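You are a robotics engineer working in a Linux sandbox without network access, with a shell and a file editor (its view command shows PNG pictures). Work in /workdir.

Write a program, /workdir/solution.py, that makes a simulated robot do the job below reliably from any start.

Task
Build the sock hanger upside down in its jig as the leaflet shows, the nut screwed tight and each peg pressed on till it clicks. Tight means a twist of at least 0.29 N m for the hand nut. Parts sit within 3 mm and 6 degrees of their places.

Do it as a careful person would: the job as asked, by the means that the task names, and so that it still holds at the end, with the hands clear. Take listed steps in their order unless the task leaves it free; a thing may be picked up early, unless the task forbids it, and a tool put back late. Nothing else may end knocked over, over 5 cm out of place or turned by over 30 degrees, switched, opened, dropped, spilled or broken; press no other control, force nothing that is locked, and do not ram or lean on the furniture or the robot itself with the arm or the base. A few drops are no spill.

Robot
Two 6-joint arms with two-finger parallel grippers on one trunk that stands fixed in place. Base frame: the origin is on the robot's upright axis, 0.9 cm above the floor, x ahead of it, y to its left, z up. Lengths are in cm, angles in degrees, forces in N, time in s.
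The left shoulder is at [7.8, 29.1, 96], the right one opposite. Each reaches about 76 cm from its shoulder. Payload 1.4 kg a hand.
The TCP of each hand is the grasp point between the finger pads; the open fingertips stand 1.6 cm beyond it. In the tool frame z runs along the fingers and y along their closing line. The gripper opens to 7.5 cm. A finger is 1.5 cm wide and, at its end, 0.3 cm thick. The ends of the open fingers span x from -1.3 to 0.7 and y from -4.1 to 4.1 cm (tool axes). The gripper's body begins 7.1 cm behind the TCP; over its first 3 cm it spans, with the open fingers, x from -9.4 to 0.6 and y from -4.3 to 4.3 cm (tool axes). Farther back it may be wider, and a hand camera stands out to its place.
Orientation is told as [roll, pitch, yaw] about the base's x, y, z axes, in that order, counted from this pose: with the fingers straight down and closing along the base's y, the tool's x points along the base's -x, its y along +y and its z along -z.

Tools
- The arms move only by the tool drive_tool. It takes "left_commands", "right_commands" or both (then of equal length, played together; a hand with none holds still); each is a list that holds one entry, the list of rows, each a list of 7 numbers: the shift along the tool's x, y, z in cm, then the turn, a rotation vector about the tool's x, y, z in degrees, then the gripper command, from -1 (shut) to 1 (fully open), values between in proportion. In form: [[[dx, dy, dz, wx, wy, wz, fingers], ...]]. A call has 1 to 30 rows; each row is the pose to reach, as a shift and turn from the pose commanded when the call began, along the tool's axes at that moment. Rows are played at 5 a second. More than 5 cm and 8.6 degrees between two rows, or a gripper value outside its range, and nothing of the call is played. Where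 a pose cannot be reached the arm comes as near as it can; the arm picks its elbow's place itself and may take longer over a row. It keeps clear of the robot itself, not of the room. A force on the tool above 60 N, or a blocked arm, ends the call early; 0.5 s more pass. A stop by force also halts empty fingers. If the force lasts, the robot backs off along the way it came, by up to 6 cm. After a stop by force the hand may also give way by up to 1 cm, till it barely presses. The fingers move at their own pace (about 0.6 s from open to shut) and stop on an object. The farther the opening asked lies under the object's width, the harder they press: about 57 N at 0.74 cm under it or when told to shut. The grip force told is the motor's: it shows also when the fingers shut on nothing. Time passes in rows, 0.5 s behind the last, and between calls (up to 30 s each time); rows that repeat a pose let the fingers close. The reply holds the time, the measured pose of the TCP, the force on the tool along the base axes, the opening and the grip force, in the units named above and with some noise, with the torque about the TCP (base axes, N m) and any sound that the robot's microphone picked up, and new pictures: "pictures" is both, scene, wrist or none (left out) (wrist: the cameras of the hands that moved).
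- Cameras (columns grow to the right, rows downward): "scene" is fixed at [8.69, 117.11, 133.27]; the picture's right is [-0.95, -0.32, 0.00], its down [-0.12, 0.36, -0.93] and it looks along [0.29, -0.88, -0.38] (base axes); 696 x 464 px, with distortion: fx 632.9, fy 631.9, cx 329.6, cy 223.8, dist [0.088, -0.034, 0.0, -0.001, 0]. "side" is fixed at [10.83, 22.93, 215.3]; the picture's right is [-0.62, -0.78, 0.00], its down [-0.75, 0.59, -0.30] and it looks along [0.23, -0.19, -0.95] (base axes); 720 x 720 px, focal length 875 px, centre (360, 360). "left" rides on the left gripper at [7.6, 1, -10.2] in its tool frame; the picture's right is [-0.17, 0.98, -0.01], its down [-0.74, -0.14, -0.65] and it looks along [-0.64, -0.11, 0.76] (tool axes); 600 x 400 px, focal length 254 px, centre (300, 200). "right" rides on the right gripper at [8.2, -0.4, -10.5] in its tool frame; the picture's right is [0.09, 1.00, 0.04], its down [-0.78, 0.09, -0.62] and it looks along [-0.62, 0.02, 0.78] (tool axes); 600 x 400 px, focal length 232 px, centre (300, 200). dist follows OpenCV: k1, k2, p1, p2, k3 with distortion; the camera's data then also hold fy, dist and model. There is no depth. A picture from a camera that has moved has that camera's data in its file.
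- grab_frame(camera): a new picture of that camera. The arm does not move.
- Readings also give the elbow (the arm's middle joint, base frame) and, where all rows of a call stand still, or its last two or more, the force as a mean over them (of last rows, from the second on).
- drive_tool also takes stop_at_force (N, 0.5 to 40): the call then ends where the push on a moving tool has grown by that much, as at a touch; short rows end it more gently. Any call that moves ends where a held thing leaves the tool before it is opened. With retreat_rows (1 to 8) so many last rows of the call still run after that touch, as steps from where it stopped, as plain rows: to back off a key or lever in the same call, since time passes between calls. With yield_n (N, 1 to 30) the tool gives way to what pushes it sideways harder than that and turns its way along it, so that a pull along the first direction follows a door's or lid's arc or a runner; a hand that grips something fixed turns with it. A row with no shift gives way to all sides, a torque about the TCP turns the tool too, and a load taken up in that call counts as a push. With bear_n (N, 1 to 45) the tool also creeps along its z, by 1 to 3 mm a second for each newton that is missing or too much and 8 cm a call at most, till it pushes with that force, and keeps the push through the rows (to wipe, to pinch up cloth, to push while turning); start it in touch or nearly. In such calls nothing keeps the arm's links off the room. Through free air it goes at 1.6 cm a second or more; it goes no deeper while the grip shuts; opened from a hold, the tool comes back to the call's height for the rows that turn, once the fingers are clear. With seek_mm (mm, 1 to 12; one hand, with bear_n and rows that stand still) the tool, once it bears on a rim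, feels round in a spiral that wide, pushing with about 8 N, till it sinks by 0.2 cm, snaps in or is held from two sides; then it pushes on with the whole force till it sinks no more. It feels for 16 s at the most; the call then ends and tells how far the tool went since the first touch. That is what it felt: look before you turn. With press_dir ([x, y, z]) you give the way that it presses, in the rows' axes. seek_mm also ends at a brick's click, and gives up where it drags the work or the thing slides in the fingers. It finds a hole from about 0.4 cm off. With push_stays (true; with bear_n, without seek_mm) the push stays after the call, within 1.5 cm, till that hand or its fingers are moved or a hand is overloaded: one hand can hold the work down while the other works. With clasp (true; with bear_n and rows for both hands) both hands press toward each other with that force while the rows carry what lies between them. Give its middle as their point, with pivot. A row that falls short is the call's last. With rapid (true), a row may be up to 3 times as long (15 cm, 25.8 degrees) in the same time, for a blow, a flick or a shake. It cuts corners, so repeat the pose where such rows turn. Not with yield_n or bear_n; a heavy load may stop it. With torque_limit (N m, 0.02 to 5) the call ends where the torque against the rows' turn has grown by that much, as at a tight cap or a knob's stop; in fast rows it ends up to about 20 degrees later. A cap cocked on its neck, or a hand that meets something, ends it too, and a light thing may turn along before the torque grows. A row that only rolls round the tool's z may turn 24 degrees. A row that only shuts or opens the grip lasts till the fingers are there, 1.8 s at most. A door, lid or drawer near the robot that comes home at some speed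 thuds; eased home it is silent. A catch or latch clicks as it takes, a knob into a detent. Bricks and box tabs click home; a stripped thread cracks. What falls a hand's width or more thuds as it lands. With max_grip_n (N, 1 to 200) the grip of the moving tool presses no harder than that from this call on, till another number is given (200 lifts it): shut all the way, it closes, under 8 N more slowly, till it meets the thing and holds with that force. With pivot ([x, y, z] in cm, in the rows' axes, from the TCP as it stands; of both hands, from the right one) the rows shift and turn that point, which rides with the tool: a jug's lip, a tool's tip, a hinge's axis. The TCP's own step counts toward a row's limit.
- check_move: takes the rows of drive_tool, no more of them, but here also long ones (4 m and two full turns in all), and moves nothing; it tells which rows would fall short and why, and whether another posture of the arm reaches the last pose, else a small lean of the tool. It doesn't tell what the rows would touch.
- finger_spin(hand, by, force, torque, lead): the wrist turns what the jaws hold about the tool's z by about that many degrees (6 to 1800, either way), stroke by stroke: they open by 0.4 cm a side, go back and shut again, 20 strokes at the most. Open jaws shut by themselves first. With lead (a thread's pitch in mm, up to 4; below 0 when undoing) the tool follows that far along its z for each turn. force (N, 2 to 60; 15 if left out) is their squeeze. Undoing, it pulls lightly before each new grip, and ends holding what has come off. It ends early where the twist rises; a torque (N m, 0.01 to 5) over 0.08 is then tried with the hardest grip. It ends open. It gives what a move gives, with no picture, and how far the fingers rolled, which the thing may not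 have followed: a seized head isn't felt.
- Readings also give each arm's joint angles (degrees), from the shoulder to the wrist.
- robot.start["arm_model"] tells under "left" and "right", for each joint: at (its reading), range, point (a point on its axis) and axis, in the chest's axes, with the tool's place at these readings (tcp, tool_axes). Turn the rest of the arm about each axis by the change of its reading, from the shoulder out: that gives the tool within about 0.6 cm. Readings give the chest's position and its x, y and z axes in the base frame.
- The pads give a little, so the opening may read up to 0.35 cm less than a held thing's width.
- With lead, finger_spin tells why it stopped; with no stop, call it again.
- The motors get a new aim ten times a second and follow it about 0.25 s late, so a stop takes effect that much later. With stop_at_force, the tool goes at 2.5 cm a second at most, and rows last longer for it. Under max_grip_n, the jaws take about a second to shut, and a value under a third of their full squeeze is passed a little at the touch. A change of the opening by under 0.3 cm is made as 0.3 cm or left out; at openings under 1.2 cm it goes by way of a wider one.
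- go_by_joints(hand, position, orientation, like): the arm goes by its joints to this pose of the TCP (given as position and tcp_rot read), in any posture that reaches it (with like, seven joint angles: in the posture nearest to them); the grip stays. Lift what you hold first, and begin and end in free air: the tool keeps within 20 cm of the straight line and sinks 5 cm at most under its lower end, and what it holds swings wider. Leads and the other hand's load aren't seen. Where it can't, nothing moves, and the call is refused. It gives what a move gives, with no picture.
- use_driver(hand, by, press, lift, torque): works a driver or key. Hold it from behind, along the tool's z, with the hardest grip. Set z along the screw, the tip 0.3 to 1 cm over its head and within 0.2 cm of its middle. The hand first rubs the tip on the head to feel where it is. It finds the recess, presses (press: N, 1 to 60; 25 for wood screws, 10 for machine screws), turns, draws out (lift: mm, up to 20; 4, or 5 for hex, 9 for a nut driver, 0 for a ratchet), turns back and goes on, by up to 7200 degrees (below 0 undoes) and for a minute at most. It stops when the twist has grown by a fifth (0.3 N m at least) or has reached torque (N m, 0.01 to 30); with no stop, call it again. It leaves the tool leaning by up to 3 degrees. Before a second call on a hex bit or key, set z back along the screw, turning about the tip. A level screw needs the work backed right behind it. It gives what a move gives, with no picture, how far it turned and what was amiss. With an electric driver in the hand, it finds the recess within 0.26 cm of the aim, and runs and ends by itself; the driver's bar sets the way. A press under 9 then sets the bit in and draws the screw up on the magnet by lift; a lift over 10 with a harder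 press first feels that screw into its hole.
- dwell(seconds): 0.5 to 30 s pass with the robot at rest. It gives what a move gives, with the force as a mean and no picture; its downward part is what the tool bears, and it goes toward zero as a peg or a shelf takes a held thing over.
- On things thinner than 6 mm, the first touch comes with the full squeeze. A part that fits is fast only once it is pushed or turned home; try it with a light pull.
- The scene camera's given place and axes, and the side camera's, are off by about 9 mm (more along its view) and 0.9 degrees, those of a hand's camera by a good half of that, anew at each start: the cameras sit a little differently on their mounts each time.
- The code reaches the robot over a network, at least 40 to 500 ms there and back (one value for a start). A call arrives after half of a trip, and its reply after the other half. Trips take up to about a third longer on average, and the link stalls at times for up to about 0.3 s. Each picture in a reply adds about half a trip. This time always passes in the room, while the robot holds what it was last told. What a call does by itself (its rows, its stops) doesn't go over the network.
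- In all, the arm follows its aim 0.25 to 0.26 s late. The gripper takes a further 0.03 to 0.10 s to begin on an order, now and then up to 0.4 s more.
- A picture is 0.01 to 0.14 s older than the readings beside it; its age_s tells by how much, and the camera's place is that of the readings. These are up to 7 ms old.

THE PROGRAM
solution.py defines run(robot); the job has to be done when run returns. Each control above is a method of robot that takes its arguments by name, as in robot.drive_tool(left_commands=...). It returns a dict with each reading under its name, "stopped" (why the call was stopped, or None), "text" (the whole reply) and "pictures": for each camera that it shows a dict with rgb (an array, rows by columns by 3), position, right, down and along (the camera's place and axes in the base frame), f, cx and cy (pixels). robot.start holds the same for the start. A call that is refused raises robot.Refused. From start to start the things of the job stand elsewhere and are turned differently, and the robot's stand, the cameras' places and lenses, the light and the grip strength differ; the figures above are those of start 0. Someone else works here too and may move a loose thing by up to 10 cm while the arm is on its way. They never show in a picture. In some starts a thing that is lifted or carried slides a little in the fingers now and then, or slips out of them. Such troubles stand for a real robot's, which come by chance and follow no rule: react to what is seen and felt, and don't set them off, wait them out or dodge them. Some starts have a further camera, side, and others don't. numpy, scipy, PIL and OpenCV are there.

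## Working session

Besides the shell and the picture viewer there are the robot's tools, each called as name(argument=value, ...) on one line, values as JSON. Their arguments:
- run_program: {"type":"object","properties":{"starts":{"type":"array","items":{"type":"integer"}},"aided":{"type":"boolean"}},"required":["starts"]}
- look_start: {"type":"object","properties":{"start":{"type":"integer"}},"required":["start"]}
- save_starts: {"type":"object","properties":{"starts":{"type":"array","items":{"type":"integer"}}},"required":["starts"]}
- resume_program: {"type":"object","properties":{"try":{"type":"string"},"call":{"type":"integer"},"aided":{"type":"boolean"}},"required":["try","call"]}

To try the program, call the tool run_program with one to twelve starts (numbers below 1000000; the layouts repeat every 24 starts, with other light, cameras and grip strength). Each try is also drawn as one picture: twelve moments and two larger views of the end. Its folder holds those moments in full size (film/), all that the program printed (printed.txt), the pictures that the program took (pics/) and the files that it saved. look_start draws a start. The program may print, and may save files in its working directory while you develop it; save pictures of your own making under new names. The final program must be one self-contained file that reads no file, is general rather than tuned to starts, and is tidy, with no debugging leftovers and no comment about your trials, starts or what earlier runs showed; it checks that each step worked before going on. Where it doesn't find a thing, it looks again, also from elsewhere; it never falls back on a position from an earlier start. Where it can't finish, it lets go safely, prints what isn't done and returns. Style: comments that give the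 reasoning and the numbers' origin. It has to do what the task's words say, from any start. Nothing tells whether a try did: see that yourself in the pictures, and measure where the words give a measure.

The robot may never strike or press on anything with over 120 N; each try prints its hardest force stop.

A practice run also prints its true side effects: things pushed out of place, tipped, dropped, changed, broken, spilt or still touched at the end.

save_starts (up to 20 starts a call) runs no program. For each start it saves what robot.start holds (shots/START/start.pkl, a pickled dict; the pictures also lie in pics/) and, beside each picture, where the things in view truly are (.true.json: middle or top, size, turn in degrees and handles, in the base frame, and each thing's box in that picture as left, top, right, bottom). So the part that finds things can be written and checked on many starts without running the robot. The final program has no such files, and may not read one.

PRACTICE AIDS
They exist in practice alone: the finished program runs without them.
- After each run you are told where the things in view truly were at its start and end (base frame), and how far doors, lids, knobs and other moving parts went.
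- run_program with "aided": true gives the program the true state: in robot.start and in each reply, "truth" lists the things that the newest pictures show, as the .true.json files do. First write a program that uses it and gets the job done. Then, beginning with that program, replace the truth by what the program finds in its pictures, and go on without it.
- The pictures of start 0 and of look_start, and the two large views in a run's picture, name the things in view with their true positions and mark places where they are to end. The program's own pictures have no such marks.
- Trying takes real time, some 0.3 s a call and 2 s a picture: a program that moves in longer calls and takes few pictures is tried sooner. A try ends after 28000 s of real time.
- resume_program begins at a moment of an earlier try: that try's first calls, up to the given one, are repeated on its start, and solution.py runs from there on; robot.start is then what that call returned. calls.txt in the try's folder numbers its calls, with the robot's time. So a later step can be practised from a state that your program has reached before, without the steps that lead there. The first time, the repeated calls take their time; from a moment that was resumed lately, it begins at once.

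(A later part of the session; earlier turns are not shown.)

```bash
cd /workdir && cat dev/span.sh; dev/span.sh 048 54 1939 2130 | cut -c1-230
```

```text
#!/bin/bash
# span.sh RUN START T0 T1 [all] : log between two clock times
awk -v a=$3 -v b=$4 '/^   \. t/{t=substr($2,2)+0} t>=a && t<=b' /workdir/runs/*$1_start$2/dbg.txt | grep -v "pulse want\|^      " | ( [ -n "$5" ] && cat || grep -v "^     line\|line_up\|travel<\|^SAVED" ) | sed 's/TRUE-est/T/; s/  */ /g; s/\[ /[/g; s/ yaw [-0-9.\/]*//; s/<thread<mount//' | cut -c1-190
 . t1939.1 r move<let_go [52.37 -43.67 79.75] lag [-0.2 -2. -1.5 2.2 -0.1 -0. ] F [-1.3, -0.4, -3.4] gap 2.32 
 laid True T [0.72 0.83 0.07] tilt 93/92 foot [74.2, 76.0]
PICK peg blue right (2.85, -0.47, 0, -24) (0, 0) [52.09 -46.03 75.13] cost 1.2 seat
 . t1944.8 r move<settle [52.17 -43.41 77.68] lag [0.4 0.8 1.6 -1.6 -1.3 0.8] F [-0.1, -0.8, 2.9] gap 2.81 
 . t1946.8 r move<pick [52.18 -43.42 76.06] lag [0.5 0.6 1.9 -1.8 1.2 -1.1] F [1.4, -1.1, 4.3] gap 2.81 
 . t1948.0 r pulse<settle<pick [52.09 -43.44 76.08] lag [0.2 -0.6 -0.2 0.4 -0.1 -0.1] F [-7.4, -0.2, 0.3] gap 2.81 
 . t1949.4 r pulse<settle<pick [52.09 -43.31 76.18] lag [-0.1 -0.4 -0.3 0.3 -0.1 0.1] F [-6.8, 0.0, 0.7] gap 2.81 
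 at grasp err [0.01 -0.04 -0.1 ] T [0.71 0.73 0.08] tilt 93/92 foot [74.2, 76.0]
 . t1950.9 r grip<shut<pick [52.11 -43.32 76.19] lag [-0.1 -0.4 -0.2 0.2 -0.1 0.1] F [-3.0, 0.3, 0.4] gap 1.03 
 . t1952.4 r move<pick [52.36 -43.26 79.69] lag [-0.1 -2.4 -0.8 1.7 -0. -0.1] F [-0.6, -0.5, -3.3] gap 1.03 
 lifted gap 1.03 T [0.73 0.92 0.11] tilt 93/93 foot [77.6, 79.5]
 . t1960.7 r move<landings [39.11 -11.88 87.1 ] lag [1. 0.8 0.9 -1.9 0.4 0.7] F [1.5, -1.5, 4.9] gap 1.03 
 hover [-0.16 -0.31 1.3 ] T [0.39 0.63 0.12] tilt 0/1 foot [84.2, 89.5]
 . t1965.2 r land<landings<plug [39.2 -11.72 86.57] lag [0. 1.4 -0.1 1. -0.8 0.1] F [-3.9, -1.8, 6.0] gap 1.03 
 . t1968.1 r sink<push<landings [39.3 -11.53 86.52] lag [0.1 1.2 1.2 2.7 -1.2 -0.1] F [-1.1, 0.0, 6.7] gap 1.03 
 land [0.07 0.33 1.02] want [0. 0. 0.88] T [0.3 0.67 0.12] tilt 2/1 foot [83.9, 89.2]
 . t1971.6 r sink<push<plug [39.09 -11.4 86.33] lag [0.3 2.6 1.9 9.8 -3.1 -0.1] F [-1.2, -2.1, 12.4] gap 1.03 
 sink [0.11 0.39 1.03] T [0.33 0.62 0.14] tilt 3/3 foot [83.9, 89.2]
 . t1973.1 r click<pressed<plug [39.22 -11.53 86.48] lag [0.2 2.4 1.9 9.6 -2.4 0.2] F [-1.9, -1.0, 11.6] gap 1.03 
 press 9 [-1.9, -1.0, 11.6] [0.02 -0.13 -0.03] False
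 . t1974.2 r click<pressed<plug [39.21 -11.6 86.41] lag [0.3 2.7 2.2 10.4 -2.7 0.2] F [-0.5, 1.5, 11.6] gap 1.03 
 press 10 [-0.5, 1.5, 11.6] [0.01 -0.2 -0.1 ] False
 . t1975.3 r click<pressed<plug [39.16 -11.56 86.36] lag [0.2 3. 2.4 11.7 -2.9 0.2] F [1.9, -0.2, 12.3] gap 1.03 
 press 11 [1.9, -0.2, 12.3] [-0.05 -0.16 -0.15] False
 . t1976.5 r click<pressed<plug [39.15 -11.64 86.31] lag [0.3 3.3 2.7 13.2 -3.4 0.4] F [0.3, 0.6, 13.0] gap 1.03 
 press 13 [0.3, 0.6, 13.0] [-0.05 -0.24 -0.2 ] False
 . t1977.6 r click<pressed<plug [39.09 -11.64 86.23] lag [0.3 3.6 3. 14.8 -3.7 0.4] F [-0.6, -0.6, 12.4] gap 1.03 
 press 14 [-0.6, -0.6, 12.4] [-0.11 -0.24 -0.28] False
 . t1978.7 r click<pressed<plug [38.89 -11.62 86.07] lag [0.1 4. 3.1 16.5 -4.1 0.4] F [1.1, 0.5, 14.1] gap 1.03 
 press 16 [1.1, 0.5, 14.1] [-0.32 -0.21 -0.44] False
 . t1979.8 r click<pressed<plug [38.82 -11.69 85.83] lag [0.2 4.2 3.5 18.6 -4.6 0.5] F [0.7, -0.1, 18.2] gap 1.03 
 press 18 [0.7, -0.1, 18.2] [-0.39 -0.29 -0.68] False
 . t1980.9 r click<pressed<plug [38.76 -11.71 85.54] lag [0.1 4.3 4. 20.9 -5.1 0.5] F [-0.1, 0.8, 17.4] gap 1.03 
 press 20 [-0.1, 0.8, 17.4] [-0.45 -0.31 -0.97] False
 . t1982.0 r click<pressed<plug [38.73 -11.79 85.46] lag [0.4 4.8 4.5 23.4 -5.9 0.7] F [0.8, 1.0, 21.1] gap 1.03 
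 press 22 [0.8, 1.0, 21.1] [-0.47 -0.39 -1.05] False
 . t1983.1 r click<pressed<plug [38.7 -11.8 85.38] lag [0.3 5.5 5.2 26. -6.5 0.9] F [0.5, 1.1, 20.7] gap 1.03 
 press 25 [0.5, 1.1, 20.7] [-0.5 -0.4 -1.13] False
 . t1985.0 r relax<pressed<plug [39.19 -11.53 86.48] lag [-0. 0.9 0.2 1.4 -0.8 -0.6] F [-3.9, -0.5, 6.6] gap 1.03 
 unpressed [0.08 0.34 1.03] T [0.28 0.68 0.14] tilt 3/3 foot [83.9, 89.2]
 . t1987.0 r relax<clings<stuck [39.17 -11.41 86.61] lag [-0.1 -0.2 -0.1 -0.1 -0.2 -0.1] F [-0.2, -0.6, 0.1] gap 1.03 
 . t1988.1 r jog<lift<clings [39.23 -11.35 86.8 ] lag [-0.1 -2.1 0. -0.2 -0.3 -0. ] F [3.0, 1.0, -6.7] gap 1.03 
 . t1989.2 r jog<clings<stuck [38.4 -9.94 86.8 ] lag [0.1 -0.5 -0.2 0.3 -0.2 -0.1] F [-0.7, -0.7, -1.0] gap 1.03 
 pull [-0.67 1.74 1.17] T [0.36 0.67 0.18] tilt 4/3 foot [84.0, 89.3] BASE TRUE-est [0.29 0.62 0.21] tilt 0/1 yaw -140.0/-140 foot [81.8, 83.9]
 . t1991.5 r move<landings [38.58 -10.02 87.59] lag [0.1 -1.8 -1.3 2.6 -0.1 -0.1] F [-0.1, -0.4, -7.6] gap 1.03 
 . t1993.0 r move<landings [39.39 -11.53 87.29] lag [-0.4 -2. -1.4 2.8 -1.1 -1. ] F [-0.8, 2.0, -6.5] gap 1.03 
 hover [0.21 0.17 1.65] T [0.31 0.61 0.08] tilt 1/1 foot [84.5, 89.7]
 . t1996.2 r land<landings<plug [39.25 -11.73 86.68] lag [-0. 1.2 -0.1 1. -0.7 0.1] F [-5.3, -0.9, 4.0] gap 1.03 
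 . t1998.9 r sink<push<landings [39.44 -11.67 86.63] lag [0.1 1.2 1.1 2.8 -1.1 0.2] F [-0.2, 0.7, 3.9] gap 1.03 
 land [0.32 0. 1.02] want [0.05 0.06 1.02] T [0.3 0.69 0.11] tilt 2/2 foot [83.9, 89.1]
 . t2002.5 r sink<push<plug [39.33 -11.74 86.36] lag [0.4 2.8 2.1 9.1 -2.8 0.1] F [-2.1, -0.7, 10.8] gap 1.03 
 sink [0.36 0.06 1.01] T [0.32 0.67 0.14] tilt 2/2 foot [83.9, 89.2]
 . t2004.0 r click<pressed<plug [39.37 -11.64 86.54] lag [0.1 2.4 2.1 9.6 -2.4 0.2] F [-0.5, 0.8, 8.6] gap 1.03 
 press 9 [-0.5, 0.8, 8.6] [-0.02 -0.01 -0.01] False
 . t2005.1 r click<pressed<plug [39.31 -11.7 86.45] lag [0.1 2.7 2.3 10.6 -2.6 0.3] F [-0.7, 0.8, 9.2] gap 1.03 
 press 10 [-0.7, 0.8, 9.2] [-0.08 -0.06 -0.1 ] False
 . t2006.2 r click<pressed<plug [39.32 -11.69 86.38] lag [-0. 2.8 2.6 11.9 -2.8 0.3] F [-0.5, 1.3, 10.8] gap 1.03 
 press 11 [-0.5, 1.3, 10.8] [-0.07 -0.05 -0.17] False
 . t2007.3 r click<pressed<plug [39.31 -11.74 86.33] lag [0.1 3.2 2.9 13.3 -3.2 0.4] F [-1.7, -0.4, 14.7] gap 1.03 
 press 13 [-1.7, -0.4, 14.7] [-0.08 -0.11 -0.21] False
 . t2008.4 r click<pressed<plug [39.27 -11.75 86.29] lag [0. 3.6 3.2 14.9 -3.5 0.4] F [1.2, 1.4, 13.4] gap 1.03 
 press 14 [1.2, 1.4, 13.4] [-0.12 -0.12 -0.26] False
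 . t2009.5 r click<pressed<plug [39.18 -11.81 86.16] lag [0.1 3.9 3.5 16.7 -4. 0.5] F [0.0, 0.9, 13.9] gap 1.03 
 press 16 [0.0, 0.9, 13.9] [-0.22 -0.17 -0.39] False
 . t2010.7 r click<pressed<plug [39.09 -11.84 86.05] lag [0.1 4.4 3.9 18.6 -4.5 0.6] F [-0.6, 0.5, 13.7] gap 1.03 
 press 18 [-0.6, 0.5, 13.7] [-0.3 -0.2 -0.5] False
 . t2011.7 r click<pressed<plug [39. -11.9 85.86] lag [0.1 4.8 4.2 21. -5. 0.7] F [0.2, 1.9, 17.0] gap 1.03 
 press 20 [0.2, 1.9, 17.0] [-0.39 -0.26 -0.69] False
 . t2012.9 r click<pressed<plug [38.9 -11.92 85.54] lag [0. 4.9 4.8 23.5 -5.5 0.8] F [2.6, 1.9, 17.8] gap 1.03 
 press 22 [2.6, 1.9, 17.8] [-0.5 -0.28 -1. ] False
 . t2014.8 r relax<pressed<plug [39.41 -11.66 86.53] lag [-0.1 0.5 0.4 1.2 -0.7 -0.4] F [-2.7, -0.4, 4.0] gap 1.03 
 unpressed [0.37 0.08 1.02] T [0.31 0.66 0.14] tilt 2/2 foot [83.9, 89.2]
 . t2016.6 r relax<clings<stuck [39.41 -11.62 86.64] lag [0. -0.3 -0.1 -0.2 -0.4 0. ] F [0.3, 1.8, -0.4] gap 1.03 
 . t2017.8 r jog<lift<clings [39.57 -11.71 87.08] lag [0.3 -2. -0.1 -0.2 -0.4 0. ] F [2.8, 3.2, -5.7] gap 1.03 
 . t2018.9 r jog<clings<stuck [38.99 -10.65 87.09] lag [0.6 -0.5 -0.2 0.2 0. -0.1] F [-0.3, -0.3, 0.3] gap 1.03 
 pull [0.02 0.96 1.5 ] T [0.3 0.58 0.15] tilt 3/3 foot [84.3, 89.7] BASE TRUE-est [0.3 0.63 0.22] tilt 0/1 yaw -140.0/-140 foot [81.8, 83.9]
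 . t2021.0 r move<landings [39.2 -10.74 87.48] lag [0.4 -2.1 -1.1 2.1 -0. -0.1] F [-0.5, 0.4, -7.1] gap 1.03 
 . t2022.5 r move<landings [39.44 -11.83 87.41] lag [0.2 -1.8 -0.9 1.7 -1.7 1. ] F [-0.8, 1.6, -7.4] gap 1.03 
 hover [0.27 -0.13 1.75] T [0.32 0.64 0.07] tilt 1/1 foot [84.6, 89.8]
 . t2029.7 r land<landings<plug [39.13 -11.75 86.54] lag [0. 0.9 -0. 1.1 -0.8 0.1] F [-5.6, 0.1, 3.5] gap 1.03 
 . t2032.6 r sink<push<landings [39.16 -11.68 86.41] lag [-0. 1.4 1. 2.4 -0.8 -0.2] F [-2.7, -1.5, 8.7] gap 1.03 
 land [0.01 0.04 0.81] want [0. 0.02 1.02] T [0.37 0.61 0.12] tilt 1/0 foot [83.7, 88.9]
 . t2036.1 r sink<push<plug [39. -11.67 85.96] lag [0.1 2.5 2.2 8.9 -2.6 0.1] F [-1.6, -2.6, 10.1] gap 1.03 
 sink [0.02 0.05 0.58] T [0.29 0.6 0.17] tilt 1/1 foot [83.4, 88.7]
 . t2037.6 r click<pressed<plug [39.1 -11.7 86.08] lag [-0. 2.4 2.1 9.3 -2.3 0.1] F [-1.5, -0.5, 8.3] gap 1.03 
 press 9 [-1.5, -0.5, 8.3] [-0.01 -0.02 -0.03] False
 . t2038.7 r click<pressed<plug [39.12 -11.82 86.03] lag [0.2 2.6 2.2 10.4 -2.7 0.2] F [-1.2, -0.3, 12.3] gap 1.03 
 press 10 [-1.2, -0.3, 12.3] [0.01 -0.14 -0.08] False
 . t2039.8 r click<pressed<plug [39.05 -11.84 85.95] lag [0.2 3. 2.5 11.4 -3. 0.3] F [0.7, 0.5, 11.4] gap 1.03 
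 press 11 [0.7, 0.5, 11.4] [-0.06 -0.16 -0.16] False
 . t2040.9 r click<pressed<plug [39.06 -11.9 85.91] lag [0.3 3.3 2.8 12.8 -3.4 0.3] F [0.3, 0.9, 10.8] gap 1.03 
 press 13 [0.3, 0.9, 10.8] [-0.06 -0.22 -0.2 ] False
 . t2042.0 r click<pressed<plug [39.03 -11.9 85.87] lag [0.2 3.6 3.1 14.3 -3.7 0.3] F [1.9, 1.6, 12.8] gap 1.03 
 press 14 [1.9, 1.6, 12.8] [-0.09 -0.21 -0.24] False
 . t2043.3 r click<pressed<plug [38.89 -11.95 85.67] lag [0.3 3.9 3.3 16.1 -4.2 0.4] F [-0.9, 0.0, 14.8] gap 1.03 
 press 16 [-0.9, 0.0, 14.8] [-0.23 -0.27 -0.44] False
 . t2044.4 r click<pressed<plug [38.74 -11.94 85.55] lag [0.2 4.4 3.6 18. -4.8 0.5] F [0.6, 0.4, 13.5] gap 1.03 
 press 18 [0.6, 0.4, 13.5] [-0.38 -0.26 -0.56] False
 . t2045.5 r click<pressed<plug [38.69 -12. 85.46] lag [0.3 4.9 4. 20.1 -5.3 0.6] F [2.9, 2.0, 16.8] gap 1.03 
 press 20 [2.9, 2.0, 16.8] [-0.43 -0.32 -0.65] False
 . t2046.6 r click<pressed<plug [38.58 -11.99 85.15] lag [0.1 5.1 4.6 22.6 -5.7 0.5] F [3.1, 0.5, 16.3] gap 1.03 
 press 22 [3.1, 0.5, 16.3] [-0.53 -0.31 -0.97] False
 . t2047.7 r click<pressed<plug [38.48 -12.04 84.92] lag [0.1 5.5 5.1 25.3 -6.4 0.6] F [4.1, 1.1, 17.2] gap 1.03 ["right hand out of reach, approached as far as the arm can: row 1 (row 1: th
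 . t2048.9 r resync<relax<pressed<plug [38.99 -11.82 85.84] lag [-0.1 1.1 0.4 1. -0.2 -0.5] F [-0.5, -0.8, 6.4] gap 1.03 
 . t2050.1 r relax<pressed<plug [39.02 -11.73 85.99] lag [-0.1 -0.3 0.1 -0.2 -0.3 0. ] F [2.1, -0.6, -1.1] gap 1.03 
 unpressed [-0.05 -0.04 0.35] T [0.29 0.59 0.09] tilt 1/1 foot [83.2, 88.5]
 . t2052.0 r relax<clings<stuck [39.03 -11.77 85.93] lag [0.1 -0.5 -0.1 -0.1 -0.3 0. ] F [0.6, 0.9, -2.3] gap 1.03 
 . t2053.2 r jog<lift<clings [39.07 -11.75 86.72] lag [0. -1.1 -0.1 -0.9 -0.1 -0.1] F [2.7, 1.0, -5.4] gap 1.03 
 . t2054.3 r jog<clings<stuck [38.75 -11.16 86.58] lag [1.3 -0.5 -0. -0.2 0.7 -0.1] F [2.2, -3.1, -3.7] gap 1.03 
 pull [-0.28 0.41 0.88] T [0.35 0.51 0.16] tilt 1/1 foot [83.7, 89.0] BASE TRUE-est [0.15 0.82 0.61] tilt 2/1 yaw -141.0/-141 foot [82.1, 84.4]
 . t2056.2 r jog<clings<stuck [38.57 -11. 86.22] lag [1.6 -0.4 -0.1 -0.5 1.2 0. ] F [1.7, -6.4, -3.5] gap 1.03 
 pull [-0.55 0.52 0.43] T [0.52 0.53 0.29] tilt 1/1 foot [83.5, 88.7] BASE TRUE-est [0.09 0.9 0.4 ] tilt 1/1 yaw -142.0/-141 foot [82.1, 84.1]
 . t2058.5 r move<landings [38.59 -10.97 87.55] lag [0.6 -1.5 -0.8 1.3 1. -0. ] F [1.9, 0.1, -8.3] gap 1.03 
 . t2059.8 r move<landings [38.76 -11.4 87.31] lag [-0.6 1.3 -0.4 -2.8 0.9 -0.9] F [-6.3, -0.4, 3.1] gap 1.03 
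 hover [-0.41 0.17 1.49] T [0.41 0.72 0.34] tilt 1/1 foot [84.5, 89.8]
 . t2061.5 r move<landings [38.8 -11.47 87.11] lag [-0.5 0.9 -0.3 -2.3 -1.3 0.8] F [-3.8, -1.5, 4.5] gap 1.03 
 hover [-0.28 0.14 1.43] T [0.47 0.66 0.29] tilt 1/1 foot [84.5, 89.8]
 . t2071.3 r land<landings<plug [38.8 -11.7 86.55] lag [0. 1.2 -0.1 1.1 -0.8 0. ] F [-1.7, -2.1, 4.1] gap 1.03 
 . t2074.0 r sink<push<landings [38.66 -11.75 85.97] lag [0.1 1.2 1.3 1. -0.6 0.1] F [1.2, -1.0, 5.8] gap 1.03 
 land [-0.34 -0.35 0.2 ] want [-0.06 -0.07 1.02] T [0.33 0.81 0.31] tilt 2/2 foot [83.2, 88.5]
 . t2077.7 r sink<push<plug [38.68 -12.04 85.58] lag [0.2 3.1 2.1 8.3 -1.9 0.4] F [-2.9, -1.8, 12.5] gap 1.03 
 . t2079.5 r relax<clings<stuck [38.61 -11.9 85.66] lag [-0.1 -0. 0.1 0.1 -0.6 -0.1] F [-3.3, -0.6, 1.5] gap 1.03 
 . t2080.6 r jog<lift<clings [38.7 -11.88 85.95] lag [0.1 -2. -0.1 -0. -0.3 -0. ] F [2.5, 0.9, -6.1] gap 1.03 
 . t2081.7 r jog<clings<stuck [38.16 -10.91 85.96] lag [0.9 -0.5 -0.1 -0. -0.2 -0. ] F [-0.1, -1.6, -1.7] gap 1.03 
 pull [-0.95 0.84 0.33] T [0.52 0.52 0.37] tilt 1/1 foot [83.4, 88.7] BASE TRUE-est [-0.12 1.02 0.57] tilt 4/1 yaw -144.0/-141 foot [82.0, 84.7]
 . t2084.0 r move<landings [38.13 -10.75 87.66] lag [0.3 -1.6 -1. 1.4 -0.1 -0. ] F [0.9, -0.2, -6.9] gap 1.03 
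 . t2085.3 r move<landings [38.64 -11.42 87.16] lag [-0.7 1. -1.6 -1.7 0.7 -1.1] F [-7.2, -0.5, 3.0] gap 1.03 
 hover [-0.38 0.13 1.23] T [0.6 0.53 0.46] tilt 1/1 foot [84.5, 89.7]
 . t2087.0 r move<landings [38.61 -11.47 87.27] lag [-0.3 -1.5 0.7 -1.8 -1.4 0.6] F [6.3, 2.2, -3.7] gap 1.03 
 hover [-0.23 0.07 1.53] T [0.54 0.54 0.45] tilt 1/1 foot [84.7, 90.0]
 . t2092.9 r land<landings<plug [38.62 -11.77 86.58] lag [-0.1 1. -0.1 1.2 -0.6 -0. ] F [-3.1, -0.2, 3.3] gap 1.03 
 . t2095.6 r sink<push<landings [38.34 -11.88 85.82] lag [-0. 1.1 0.9 1.4 -0.5 0.3] F [2.3, -1.2, 3.8] gap 1.03 
 land [-0.29 -0.64 0.08] want [-0.06 -0.07 1.02] T [0.46 0.59 0.38] tilt 2/2 foot [83.2, 88.5]
 . t2097.5 r move<landings [38.44 -12. 87.69] lag [0.1 -1.5 -1. 1.2 -0.4 0.2] F [0.7, 0.7, -7.8] gap 1.03 
 . t2099.0 r move<landings [38.58 -11.64 87.12] lag [0.5 1.2 0.9 -2.8 1.6 -0.1] F [0.7, -2.3, 5.6] gap 1.03 
 hover [-0.15 -0.23 1.2 ] T [0.62 0.59 0.45] tilt 1/2 foot [84.5, 89.7]
 . t2101.1 r land<landings<plug [38.45 -11.72 86.6 ] lag [0.1 1.1 -0. 1. -0.7 0. ] F [-1.8, -1.2, 4.4] gap 1.03 
 . t2103.8 r sink<push<landings [37.92 -11.92 85.71] lag [-0. 1.4 0.6 0.8 -0.4 0.1] F [0.8, 0.0, 3.7] gap 1.03 
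 land [-0.5 -0.89 -0.08] want [-0.06 -0.07 1.02] T [0.49 0.66 0.46] tilt 2/3 foot [83.2, 88.5]
 . t2105.6 r move<landings [38.1 -11.98 87.82] lag [0. -1.5 -1. 1.7 -0.2 0. ] F [0.8, 1.4, -7.2] gap 1.03 
 . t2106.7 r relax<clings<stuck [38.1 -11.99 87.8 ] lag [0. -0.5 -0.1 -0.1 -0.2 -0. ] F [0.6, -0.5, -0.4] gap 1.03 
 . t2107.9 r jog<lift<clings [38.15 -12.01 88.19] lag [-0. -1.8 0. -0.5 -0.1 -0. ] F [7.1, 2.2, -8.1] gap 1.03 
 . t2109.1 r jog<clings<stuck [37.58 -10.97 88.1 ] lag [0.5 -0.6 -0.2 0.2 0.5 -0.1] F [2.6, -1.1, -2.6] gap 1.03 
 pull [-0.91 0.24 2.45] T [0.58 0.44 0.34] tilt 2/2 foot [85.5, 90.8] BASE TRUE-est [-0.18 0.37 1.94] tilt 6/1 yaw -147.0/-144 foot [83.1, 86.4]
SETBACK the peg did not find its pin
 . t2110.9 r relax<recover<persist [37.55 -10.88 88.14] lag [-0. -0.5 -0. -0.2 -0.1 -0. ] F [-1.1, 0.3, -1.7] gap 1.03 
 . t2112.7 r move<recover [38.41 -11.45 89.54] lag [-0.2 -6.1 -1.1 4. 3.1 1.1] F [21.1, 13.5, -27.8] gap 1.03 
SETBACK the right arm stopped: stopped in row 2 (right hand): the held thing left the tool; the commanded pose is now the measured one
 . t2120.2 r resync<relax<recover<persist [47.34 -30.87 90.07] lag [0. -0. 0. -0.1 -0. 0. ] F [-1.0, -0.1, -0.8] gap 0.0 
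 . t2121.3 r relax<recover<persist [47.34 -30.97 90.07] lag [0.1 -0.5 -0. -0.1 -0.2 0. ] F [1.1, -0.4, -0.4] gap 0.0 
 . t2123.0 r move<recover [47.19 -30.95 93.97] lag [0.1 -1.8 -0.7 0.7 -0.1 0. ] F [-1.0, 0.2, -4.6] gap 0.0 
```

```bash
cd /workdir && python dev/brief.py 048 57 | head -60; grep -n "CONFIRM" runs/048_start57/dbg.txt | head -12 | cut -c1-200
```

```text
  99 STOCK 0.963 
  99 CLEAR? dark [50.07 4.58 74.16] 4.0 3.4
  99 v200  dark l x0.0 y0 t12 s270/0 (50,5) c10.0 relay | !the fingers do not get around the nut
 117 CLEAR? dark [53.16 4.93 74.32] 1.1 1.0
 117 v201  dark r x0.0 y0 t44 s45/0 (53,5) c8.4 relay |T
 154 CLEAR? yellow [63.67 -2.3 74.36] 6.3 6.3
 154 CLEAR? blue [63.52 15.59 74.28] 8.6 3.1
 154 v207  blue l x2.9 y180 t34 s10/0 (64,16) c11.9 relay |T
 193 v213  teal l x-2.4 y0 t0 s0/0 (29,29) c1.4 seat |hlllhlsllslslshlslslshlswwwwCCCC !the arm did not stay on its seat
 418 v251  teal l x-2.4 y0 t24 s0/0 (49,33) c1.6 seat |hlslslllslC
 528 v268  teal l x-2.4 y0 t24 s0/0 (42,39) c1.6 seat |hllwC
 576 v279  teal l x-2.4 y180 t12 s0/0 (32,45) c1.6 seat |hlllwC
 667 v296  teal l x-2.4 y0 t24 s-20/0 (62,13) c8.2 seat |hlCCC !the arm did not stay on its seat
 718 v307  teal l x-2.4 y0 t12 s0/0 (44,5) c10.5 seat |hlCC
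 753 v317  orange l x0.0 y0 t34 s30/0 (61,48) c1.6 seat |hlwwww !the disc does not go down
 813 v331  orange l x0.0 y0 t24 s240/0 (48,36) c1.7 seat |hlwwww !the disc does not go down
 869 v345  orange l x0.0 y0 t12 s75/0 (48,36) c1.4 seat |hlwwww !the disc does not go down
 927 v359  orange l x0.0 y0 t-12 s270/0 (48,36) c1.9 seat |hlwwww !the disc does not go down
 988 v373  orange l x0.0 y0 t44 s45/0 (48,36) c1.9 seat |hlwwww !the disc does not go down
1048 v387  orange l x0.0 y0 t0 s0/0 (48,36) c1.8 seat |hlC
1076 v396  dark r x0.0 y0 t44 s30/0 (61,-32) c1.7 seat |hlC
1121 v405  TIGHTEN left (0, 0.4, 0, 12) 89 -135 |oooooooooT
1514 v415  yellow r x2.9 y0 t-24 s0/0 (49,-33) c1.2 seat |hlsC
1564 v429  yellow r x2.9 y0 t-12 s0/0 (44,-13) c1.6 seat |hlsC
1607 v440  yellow r x2.9 y180 t34 s0/0 (67,-24) c7.0 seat |hlsC
1648 v450  yellow r x2.7 y90 t44 s0/0 (64,-2) c15.9 relay |T
1680 v455  yellow r x2.9 y180 t44 s0/0 (57,-30) c1.6 seat |hlhlUhlUhlUhlhlUU !the peg did not find its pin
1798 v480  yellow r x2.9 y180 t34 s0/0 (54,-33) c2.1 seat |hlUhlUhlUhlhlUhlUU !the peg did not find its pin
1926 v507  yellow r x2.9 y180 t24 s0/0 (54,-33) c2.4 seat |hlUhlUhlUhlUhlUhlUU !the peg did not find its pin
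2055 v534  yellow r x2.9 y180 t44 s0/0 (54,-33) c4.5 seat |hlUhlUhlUhlUhlhlU !the peg did not find its pin
2174 v559  yellow r x2.9 y180 t34 s0/0 (54,-33) c4.8 seat |hlUhlUhlUhlUhlUhhlUU !the peg did not find its pin
2295 v587  yellow r x2.9 y180 t24 s0/0 (54,-33) c5.4 seat |hlUhlUhlUhlUhlUhlUU !the peg did not find its pin
993:  CONFIRM 0.00/0.00 0.00/0.00 shift 0.00 TRUE-est [ 9.52 -6.99 -6.9 ] tilt 95/0 yaw 52.0/56 foot [73.4, 76.6]
1000:  CONFIRM 0.00/0.00 0.00/0.00 shift 0.00 TRUE-est [ 9.54 -6.99 -6.91] tilt 95/0 yaw 52.0/56 foot [73.4, 76.6]
1007:  CONFIRM 0.00/0.00 0.00/0.00 shift 0.00 TRUE-est [ 9.55 -6.99 -6.93] tilt 95/0 yaw 52.0/56 foot [73.4, 76.6]
1015:  CONFIRM 0.00/0.00 0.00/0.00 shift 0.00 TRUE-est [ 9.55 -6.99 -6.93] tilt 95/0 yaw 52.0/56 foot [73.4, 76.6]
1220:  CONFIRM 0.98/0.97 0.79/0.79 shift 0.57 TRUE-est [ 0.38 -0.33 -0.02] tilt 0/0 yaw 58.0/57 foot [80.9, 83.0]
1313:  CONFIRM 0.97/0.94 0.79/0.79 shift 0.52 TRUE-est [ 0.53 -0.33 -0.07] tilt 0/0 yaw -32.0/-33 foot [80.9, 83.0]
1432:  CONFIRM 0.98/0.99 0.87/0.88 shift 0.17 TRUE-est [ 0.58 -0.31 -0.05] tilt 0/0 yaw 145.0/146 foot [80.9, 83.0]
1568:  CONFIRM 0.60/0.86 0.41/0.57 shift 0.94 TRUE-est [0.29 0.17 0.22] tilt 90/0 yaw -126.0/-124 foot [80.9, 83.6]
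1575:  CONFIRM 0.38/0.38 0.41/0.55 shift 0.70 TRUE-est [0.28 0.16 0.2 ] tilt 90/0 yaw -126.0/-124 foot [80.9, 83.6]
1582:  CONFIRM 0.09/0.92 0.15/0.62 shift 1.34 TRUE-est [0.28 0.15 0.19] tilt 90/0 yaw -126.0/-124 foot [80.9, 83.6]
1668:  CONFIRM 0.48/0.83 0.38/0.60 shift 0.67 TRUE-est [-0.11  0.14  0.2 ] tilt 90/0 yaw -126.0/-124 foot [80.9, 83.6]
1674:  CONFIRM 0.74/0.93 0.55/0.57 shift 1.10 TRUE-est [-0.11  0.14  0.2 ] tilt 90/0 yaw -126.0/-124 foot [80.9, 83.6]
```

```bash
cd /workdir && cat src/25_kit.py; cat src/30_vision.py
```

```text
# ---------------------------------------------------------------------------
# The kit. Its dimensions were measured in close pictures from many sides, at
# the size at which a hanger arm is 14.4 cm long; the estimator finds the size
# of the kit at hand. Each part has its origin in the middle of its foot and z
# upward, as it will sit in the hanger.
# ---------------------------------------------------------------------------

PLATE = 0.8  # thickness of the jig's base and of the pin board
DECK = 7.6  # height of the jig's posts and of the hub's plate, on which the arms lie
PIN_RADIUS, PIN_HEIGHT, SCREW_HEIGHT = 2.86, 1.05, 3.1  # on the hub
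ARM_HALF_WIDTH, ARM_HEIGHT, ARM_HOLE, ARM_STUDS = 0.75, 1.07, -6.065, {"yellow": -0.765, "blue": 5.98}
DISC_RADIUS, DISC_HEIGHT = 2.76, 0.8
NUT_RADIUS, NUT_HEIGHT = 1.31, 1.54
PEG_RADIUS, PEG_LENGTH = 0.805, 5.33
STUD_RADIUS, STUD_HEIGHT = 0.27, 0.91
LEAFLET_LEAN = 29
TABLE_GUESS = 74.0  # a usual table; it only starts the search, and the cameras find the true height


def stud(foot, x=0.0, y=0.0, height=STUD_HEIGHT, radius=STUD_RADIUS):
    return lathe([(radius, foot), (radius, foot + height)], x, y, 12)


PEG_JAW = ([(0.46, 1.27), (0.74, 1.27), (0.57, 3.08), (0.21, 3.08)],
           [(0, 3.08), (0.57, 3.08), (0.635, 4.2), (0.32, PEG_LENGTH), (0, 4.98)])
SHAPES = {
    "jig": Shape([solid @ turn(Z * 45).T for solid in (box(-12.97, 12.97, -12.97, 12.97, 0, PLATE),
                                                       box(-3.81, 3.81, -3.81, 3.81, PLATE, 7.05))]
                 + four_times(box(9.7, 15.39, -1.1, 1.1, PLATE, DECK)), 0.6),
    "hub": Shape([lathe([(4.63, -0.39), (4.63, 0)], sides=64), lathe([(0.86, 0), (0.86, ARM_HEIGHT)]),
                  stud(ARM_HEIGHT, height=SCREW_HEIGHT - ARM_HEIGHT, radius=0.36)]
                 + four_times(stud(0, PIN_RADIUS, height=PIN_HEIGHT))
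                 + four_times(box(1.95, 4.42, 0.845, 1.1, 0, 0.62)) + four_times(box(1.95, 4.42, -1.1, -0.845, 0, 0.62)),
                 0.27),
    "board": Shape([box(-8.15, 8.15, -8.15, 8.15, 0, PLATE)]
                   + [stud(PLATE, x, y, 0.7, 0.245) for x in (-5.48, 0, 5.48) for y in (-5.48, 0, 5.48)], 0.47),
    "leaflet": Shape([box(0, 0.3, -21, 21, 0, 30) @ turn(Y * LEAFLET_LEAN).T], 1.0),
    "arm": Shape([box(-7.2, 7.2, -ARM_HALF_WIDTH, ARM_HALF_WIDTH, 0, ARM_HEIGHT)]
                 + [stud(ARM_HEIGHT, x) for x in ARM_STUDS.values()], 0.27, [circle(0.34, ARM_HEIGHT, ARM_HOLE, sides=12)]),
    "disc": Shape([lathe([(DISC_RADIUS, 0), (DISC_RADIUS, DISC_HEIGHT)], sides=48)], 0.27,
                  [circle(0.41, DISC_HEIGHT, sides=12)]),
    "nut": Shape([lathe([(NUT_RADIUS, 0), (NUT_RADIUS, 1.3), (1.17, NUT_HEIGHT)]), stud(NUT_HEIGHT)], 0.19),
    "peg": Shape([lathe([(PEG_RADIUS, 0), (PEG_RADIUS, 1.27)])]
                 + [slab([(side * x, z) for x, z in outline], 0.578) for side in (1, -1) for outline in PEG_JAW], 0.17),
}
SHAPES["standing peg"] = SHAPES["peg"]  # on its socket, a peg is handled like the nut
PARTS = ("arm", "disc", "nut", "peg", "standing peg")
CLOUDS = {kind: SHAPES[kind].cloud(0.5) for kind in PARTS}

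# The robot's own shapes, measured the same way. A finger's origin lies on its pad, level with the TCP.
FINGER_TIP, FINGER_WAIST = (-0.7, 0.54, 0, 0.283, 1.58), (-2.93, 0.535, 0.066, 0.75, -1.06)
FINGER_ROOT, FINGER_END = (-5.9, 0.595, 0.329, 2.337, -4.975), (-5.9, 0.595, 0.37, 2.52, -6.2)
SHUT_TIP = frustum((*FINGER_TIP[:2], -FINGER_TIP[3], *FINGER_TIP[3:]))[0]
PALM = Shape([box(-9.4, 0.7, -7, 7, -9, -5.7)], 5)  # as far as it hides things from its camera
SHELF = Shape([box(-9, 15, -42.5, 42.5, 79, 87.5), lathe([(5, 87), (5, 150)])], 5)  # the arms stand on it


@functools.lru_cache(64)
def fingers_at(gap):
    solids = frustum(FINGER_TIP, FINGER_WAIST), frustum(FINGER_WAIST, FINGER_ROOT, FINGER_END)
    return Shape([(solid + Y * gap / 2) * (1, side, 1) for side in (1, -1) for solid in solids], 0.27)


# ---------------------------------------------------------------------------
# Pictures and colours
# ---------------------------------------------------------------------------

# Hue (degrees), its spread between lightings, and saturation of each material after white balance.
COLOURS = {"teal": (174, 24, 0.58), "blue": (219, 17, 0.6), "yellow": (52, 10, 0.72),
           "red": (2, 15, 0.72), "orange": (25, 12, 0.68), "wood": (31, 16, 0.46)}


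def hsv(rgb):
    """Hue in degrees, saturation (damped in the dark, where it is mostly grain) and value."""
    hue, saturation, value = cv2.split(cv2.cvtColor(rgb, cv2.COLOR_RGB2HSV))
    return hue, saturation * value / (value + 6), value


def angle_gap(a, b):
    return (a - b + 180) % 360 - 180


def likeness(rgb, material, tint=None):
    """How much each pixel looks like a material, 0 to 1; tint is its hue and saturation, once seen."""
    hue, saturation, value = hsv(rgb)
    if material == "dark":
        return np.interp(value, (15, 45, 150), (1, 0.68, 0)) * ramp(saturation, 0.6, 0.25)
    if material == "print":  # many thin dark lines on a pale ground
        ground = cv2.morphologyEx(value, cv2.MORPH_CLOSE, np.ones((5, 5), np.uint8))
        return ramp(cv2.blur(np.float32((value < 0.85 * ground) & (ground > 80)), (25, 25)), 0.01, 0.07)
    if material == "white":
        return ramp(value, 70, 220) * ramp(saturation, 0.35, 0.12)
    mean, spread, full = COLOURS[material]
    if tint is not None:
        mean, spread, full = tint[0], 0.7 * spread, tint[1]
    return ramp(np.abs(angle_gap(hue, mean)), 1.9 * spread, 0.8 * spread) * ramp(saturation, 0.35 * full, 0.85 * full)


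class Picture:
    """A hand camera's picture, white-balanced. Its camera looks along its z; x is right and y down."""

    def __init__(self, data, gains, model):
        rgb = np.ascontiguousarray(data["rgb"])
        self.focal = np.array([data["f"], data.get("fy", data["f"])], float)
        self.centre = np.array([data["cx"], data["cy"]]) - 0.5  # pixel middles lie at whole numbers here
        if np.any(data.get("dist", 0)):
            matrix = np.array([[self.focal[0], 0, self.centre[0]], [0, self.focal[1], self.centre[1]], [0, 0, 1]])
            rgb = cv2.undistort(rgb, matrix, np.asarray(data["dist"], float))
        self.rgb = rgb.astype(np.float32) * np.float32(gains)
        self.size = np.array(rgb.shape[1::-1])
        self.pose, self.joints, self.hidden = model.camera, model.joints, None

    def project(self, points):
        """Pixels and depths of points in the room."""
        local = apply(inverse(self.pose), points)
        return local[..., :2] / np.maximum(local[..., 2:], 0.5) * self.focal + self.centre, local[..., 2]

    def contains(self, points, border=3):
        pixels, depth = self.project(points)
        return (depth > 2) & (pixels > border).all(-1) & (pixels < self.size - 1 - border).all(-1)

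    def on_level(self, pixels, height):
        """Where the rays through pixels meet a level plane."""
        flat = (np.asarray(pixels, float) - self.centre) / self.focal
        rays = np.concatenate([flat, np.ones_like(flat[..., :1])], -1) @ self.pose[:3, :3].T
        return self.pose[:3, 3] + rays * (height - self.pose[2, 3]) / np.minimum(rays[..., 2:], -0.02)

    def sample(self, pixels):
        """Colours at a two-dimensional array of pixels."""
        return cv2.remap(self.rgb, pixels.astype(np.float32), None, cv2.INTER_LINEAR, borderMode=cv2.BORDER_REPLICATE)

    def mask(self, things, scale, grow=0):
        """The pixels that things cover."""
        out = np.zeros(self.rgb.shape[:2], np.uint8)
        for thing in things:
            frame, size = thing.pose, scale if thing.scales else 1.0
            for corners in thing.shape.corners:
                pixels, depth = self.project(apply(frame, corners * size))
                if depth.max() > 2:
                    hull = cv2.convexHull(np.round(np.clip(pixels, -9000, 9000) * 8).astype(np.int32))
                    cv2.fillConvexPoly(out, hull, 1, shift=3)
        return (cv2.dilate(out, np.ones((2 * grow + 1,) * 2, np.uint8)) if grow else out) > 0


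def white_balance(rgb):
    """Channel gains that make the commonest pale colour, the table's grey, neutral."""
    pixels = cv2.blur(rgb, (5, 5))[::4, ::4].reshape(-1, 3).astype(float)
    pixels = pixels[(pixels.min(1) > 30) & (pixels.max(1) < 245)]
    cast = np.log(pixels) - np.log(pixels).mean(1, keepdims=True)
    centre = np.zeros(3)
    for radius in (0.3, 0.2, 0.12, 0.08, 0.06, 0.06):
        near = norm(cast - centre) < radius
        if near.any():
            centre = np.median(cast[near], 0)
    return np.exp(-centre)


# ---------------------------------------------------------------------------
# Things, and fitting their edges in a picture
# ---------------------------------------------------------------------------

class Thing:
    """A shape with a pose: in the room, or in the tool's frame while a hand holds it."""

    def __init__(self, kind, shape, material, frame, holder=None, scales=True):
        self.kind, self.shape, self.material = kind, shape, material
        self.frame, self.holder, self.scales = frame, holder, scales
        self.slot = None  # its rows in the estimator
        self.tints = {}  # its colour as each camera sees it
        self.mounted = False
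        self.trust = self.bias = 0.0  # the evidence that it is there, and that it lies this way round

    @property
    def pose(self):
        return self.frame if self.holder is None else self.holder.pose @ self.frame

    @property
    def position(self):
        return self.pose[:3, 3]


class Fit:
    """A thing's model pulled onto the edges in a picture.

    The unknowns are seven: shift, turn and change of size, with the covariance prior. The result is
    their best value (change), the picture's own evidence on them (information, pull), and the share
    of the expected outline that was really found (support). Merit also counts the inner edges, and how closely.
    """

    STEP = 0.5  # pixels between the samples across an edge

    def __init__(self, picture, thing, scale, prior, others, tint, guess):
        self.picture, self.thing, self.tint = picture, thing, tint
        self.start, self.size = thing.pose, scale if thing.scales else 1.0
        self.others = [(other, inverse(other.pose), scale if other.scales else 1.0) for other in others]
        self.stiffness = np.linalg.inv(prior + 1e-9 * np.eye(7))
        self.change = np.append(guess, np.zeros(7 - len(guess)))
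        self.support = self.merit = self.outline = self.surprise = self.shown = 0.0
        if not self.choose_edges(False):
            return
        slopes = self.edge_geometry()[2]
        doubt = np.sqrt(np.median(((slopes @ prior) * slopes).sum(1)))
        if doubt > 1.2:
            self.slide(min(3 * doubt + 1, 30))
        for reach in (6, 4, 3, 2, 1.5) if doubt > 1.2 else (3.5, 2, 1.5):
            if not self.choose_edges(reach <= 2):
                self.support = self.merit = 0.0
                return
            self.settle(reach)
        self.surprise = math.sqrt(self.change @ self.stiffness @ self.change)

    @property
    def pose(self):
        return nudged(self.start, self.change[:3], self.change[3:6])

    def choose_edges(self, with_folds):
        """Pick the edge samples that the camera sees; tells whether there are enough of them."""
        shape, frame, size, picture = self.thing.shape, self.pose, self.size + self.change[6], self.picture
        camera = picture.pose[:3, 3]
        eye = apply(inverse(frame), camera) / size
        sight = unit(eye - shape.points)
        facing_a, facing_b = (shape.face_a * sight).sum(1), (shape.face_b * sight).sum(1)
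        outer = (facing_a > 0) != (facing_b > 0)
        inner = (np.minimum(facing_a, facing_b) > 0.2) & (shape.is_sharp | shape.is_rim) & with_folds
        chosen = np.flatnonzero(outer | inner)
        whole = shape.lengths[outer].sum()
        chosen = chosen[picture.contains(apply(frame, shape.points[chosen] * size))]
        points, outer = shape.points[chosen], outer[chosen]
        across = np.cross(shape.tangents[chosen], sight[chosen])
        pixel = norm(eye - points) / picture.focal[0]
        spans = shape.lengths[chosen] * norm(across) / pixel
        across = unit(across)
        across *= np.where(((shape.face_a + shape.face_b)[chosen] * across).sum(1) < 0, -1, 1)[:, None]
        beside = across * 1.5 * pixel[:, None]
        seen = ~shape.hides(eye, points + 0.2 * beside * outer[:, None])
        # An outline with more of the same thing behind it is only a fold, without a change of colour.
        border = outer & ~shape.hides(eye, eye + 3 * (points + beside - eye))
        whole -= shape.lengths[chosen][outer & ~(seen & border)].sum()
        seen &= border | with_folds
        probes = apply(frame, np.vstack([points + beside, points - beside]) * size)
        probes += 0.25 * unit(camera - probes)  # what the thing rests on doesn't hide it
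        beyond = (probes - camera) * np.append(border, 0 * border)[:, None]  # an outline doesn't show in front of a twin
        for other, into, other_size in self.others:
            twin = other.shape is shape and other.material == self.thing.material
            covered = other.shape.hides(apply(into, camera) / other_size, apply(into, probes + twin * beyond) / other_size)
            seen &= ~covered.reshape(2, -1).any(0)
        self.points, self.across, self.border = points[seen], across[seen], border[seen]
        self.tangents, self.spans = shape.tangents[chosen][seen], np.minimum(spans[seen], 12)
        self.outline = self.spans[self.border].sum()
        self.shown = shape.lengths[chosen][seen & border].sum() / max(whole, 1e-6)
        return self.border.sum() >= 8 and self.outline > 15

    def edge_geometry(self):
        """The samples' pixels, outward normals, and motion along those per unit of each unknown."""
        picture, frame = self.picture, self.pose
        levers = self.points @ frame[:3, :3].T * (self.size + self.change[6])
        world = frame[:3, 3] + levers
        pixels, depth = picture.project(world)
        along = picture.project(world + 0.01 * self.tangents @ frame[:3, :3].T)[0] - pixels
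        outward = picture.project(world + 0.01 * self.across @ frame[:3, :3].T)[0] - pixels
        normals = unit(along[:, ::-1] * (1, -1))
        normals *= np.where((normals * outward).sum(1) < 0, -1, 1)[:, None]
        local = np.column_stack([normals * picture.focal, -(normals * (pixels - picture.centre)).sum(1)])
        by_shift = local / depth[:, None] @ picture.pose[:3, :3].T
        by_size = (by_shift * levers).sum(1) / self.size
        return pixels, normals, np.column_stack([by_shift, np.cross(levers, by_shift) * RAD, by_size])

    def edge_scores(self, pixels, normals, reach):
        """Along each normal: offsets, the contrast there, and how much it looks like this thing's edge."""
        pad = 4
        count = int(reach / self.STEP) + pad
        offsets = np.arange(-count, count + 1) * self.STEP
        lines = pixels[:, None] + offsets[:, None] * normals[:, None]
        aside = normals[:, None, ::-1] * (0.8, -0.8)
        colours = sum(self.picture.sample(lines + k * aside) for k in (-1, 0, 1)) / 3
        contrast = norm(colours[:, pad + 1:1 - pad] - colours[:, pad - 1:-1 - pad])
        like = likeness(colours, self.thing.material, self.tint)
        inside, outside = like[:, :-2 * pad], like[:, 2 * pad:]
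        fitting = np.where(self.border[:, None], ramp(inside - outside, 0.05, 0.5), np.maximum(inside, outside))
        return offsets[pad:-pad], contrast, fitting * contrast / (contrast + 12)

    def slide(self, reach):
        """Try every shift in the picture's plane: the way out of a poor first guess."""
        pixels, normals, slopes = self.edge_geometry()
        offsets, _, scores = self.edge_scores(pixels, normals, reach + 1)
        scores = ndimage.gaussian_filter1d(ndimage.maximum_filter1d(scores, 3, 1), 1.5, 1)
        grid = np.arange(-int(reach), int(reach) + 1)
        shifts = np.array(list(itertools.product(grid, grid)))
        shifts = shifts[norm(shifts) <= reach]
        columns = np.round((shifts @ normals.T - offsets[0]) / self.STEP).astype(int)
        totals = scores[np.arange(len(normals)), columns] @ self.spans * (1 - 0.2 * (norm(shifts) / reach)**2)
        wanted = normals @ shifts[totals.argmax()]
        self.change += np.linalg.solve(slopes.T @ slopes / len(slopes) + self.stiffness, slopes.T @ wanted / len(slopes))

    def settle(self, reach):
        """Find the best edge within reach of each sample and move the model there, ignoring strays."""
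        pixels, normals, slopes = self.edge_geometry()
        offsets, contrast, scores = self.edge_scores(pixels, normals, reach + 1.5)
        rows = np.arange(len(pixels))[:, None]
        peaks = contrast >= ndimage.maximum_filter1d(contrast, 3, 1)
        scores = scores * peaks * (np.abs(offsets) <= reach) * (1 - 0.4 * (offsets / reach)**2)
        best = np.clip(scores.argmax(1), 3, len(offsets) - 4)[:, None]
        window = best + np.arange(-3, 4)
        mass = np.maximum(contrast[rows, window] - 0.6 * contrast[rows, best], 1e-6)
        misses = (mass * offsets[window]).sum(1) / mass.sum(1)
        found = ramp(scores[rows, best][:, 0], 0.08, 0.35)
        # Neighbouring samples err alike, so an edge counts once in 5 pixels, at 0.45 pixels of scatter.
        weights = found * self.spans / 5 / 0.45**2 * np.where(self.border, 1.0, 0.5)
        weights *= min(1, 600 / self.spans.sum())
        # Three further unknowns take up what no pose explains: blur that fattens the outline, and a shift.
        design = np.column_stack([slopes, self.border, normals])
        wanted = misses + slopes @ self.change
        fattening = 0.25 if self.thing.holder is None or self.thing.slot is None else 1.0  # a held part errs alike each time
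        loose = np.diag([0.0] * 7 + [1 / fattening**2, 1 / 0.12**2, 1 / 0.12**2])
        held = loose + np.pad(self.stiffness, (0, 3))
        left = misses
        for width in (reach, 0.6 * reach, 0.4 * reach):
            trust = weights / (1 + (left / width)**2)**2
            normal, right = design.T @ (design * trust[:, None]), design.T @ (trust * wanted)
            solution = np.linalg.solve(normal + held, right)
            left = wanted - design @ solution
        self.change = solution[:7]
        share = normal[:7, 7:] @ np.linalg.inv((normal + loose)[7:, 7:])
        self.information, self.pull = normal[:7, :7] - share @ normal[7:, :7], right[:7] - share @ right[7:]
        hits = (found > 0.4) & (np.abs(left) < 1.0)
        # A long part fits along its sides anywhere, so the direction with the least outline has its own say.
        spans = self.spans * self.border
        weakest = spans * (normals @ np.linalg.eigh(normals.T @ (normals * spans[:, None]))[1][:, 0])**2
        self.support = min(spans @ hits / self.outline, (weakest @ hits + 1) / (weakest.sum() + 2) + 0.35)
        self.merit = (found * np.exp(-(left / 0.8)**2)) @ self.spans / self.spans.sum()
        self.inside = (pixels - 2.5 * normals)[self.border & hits]
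        self.dbg = (pixels, normals, misses, left, found, trust, hits)  #DBG
        self.dbg2 = (wanted, design)  #DBG
```

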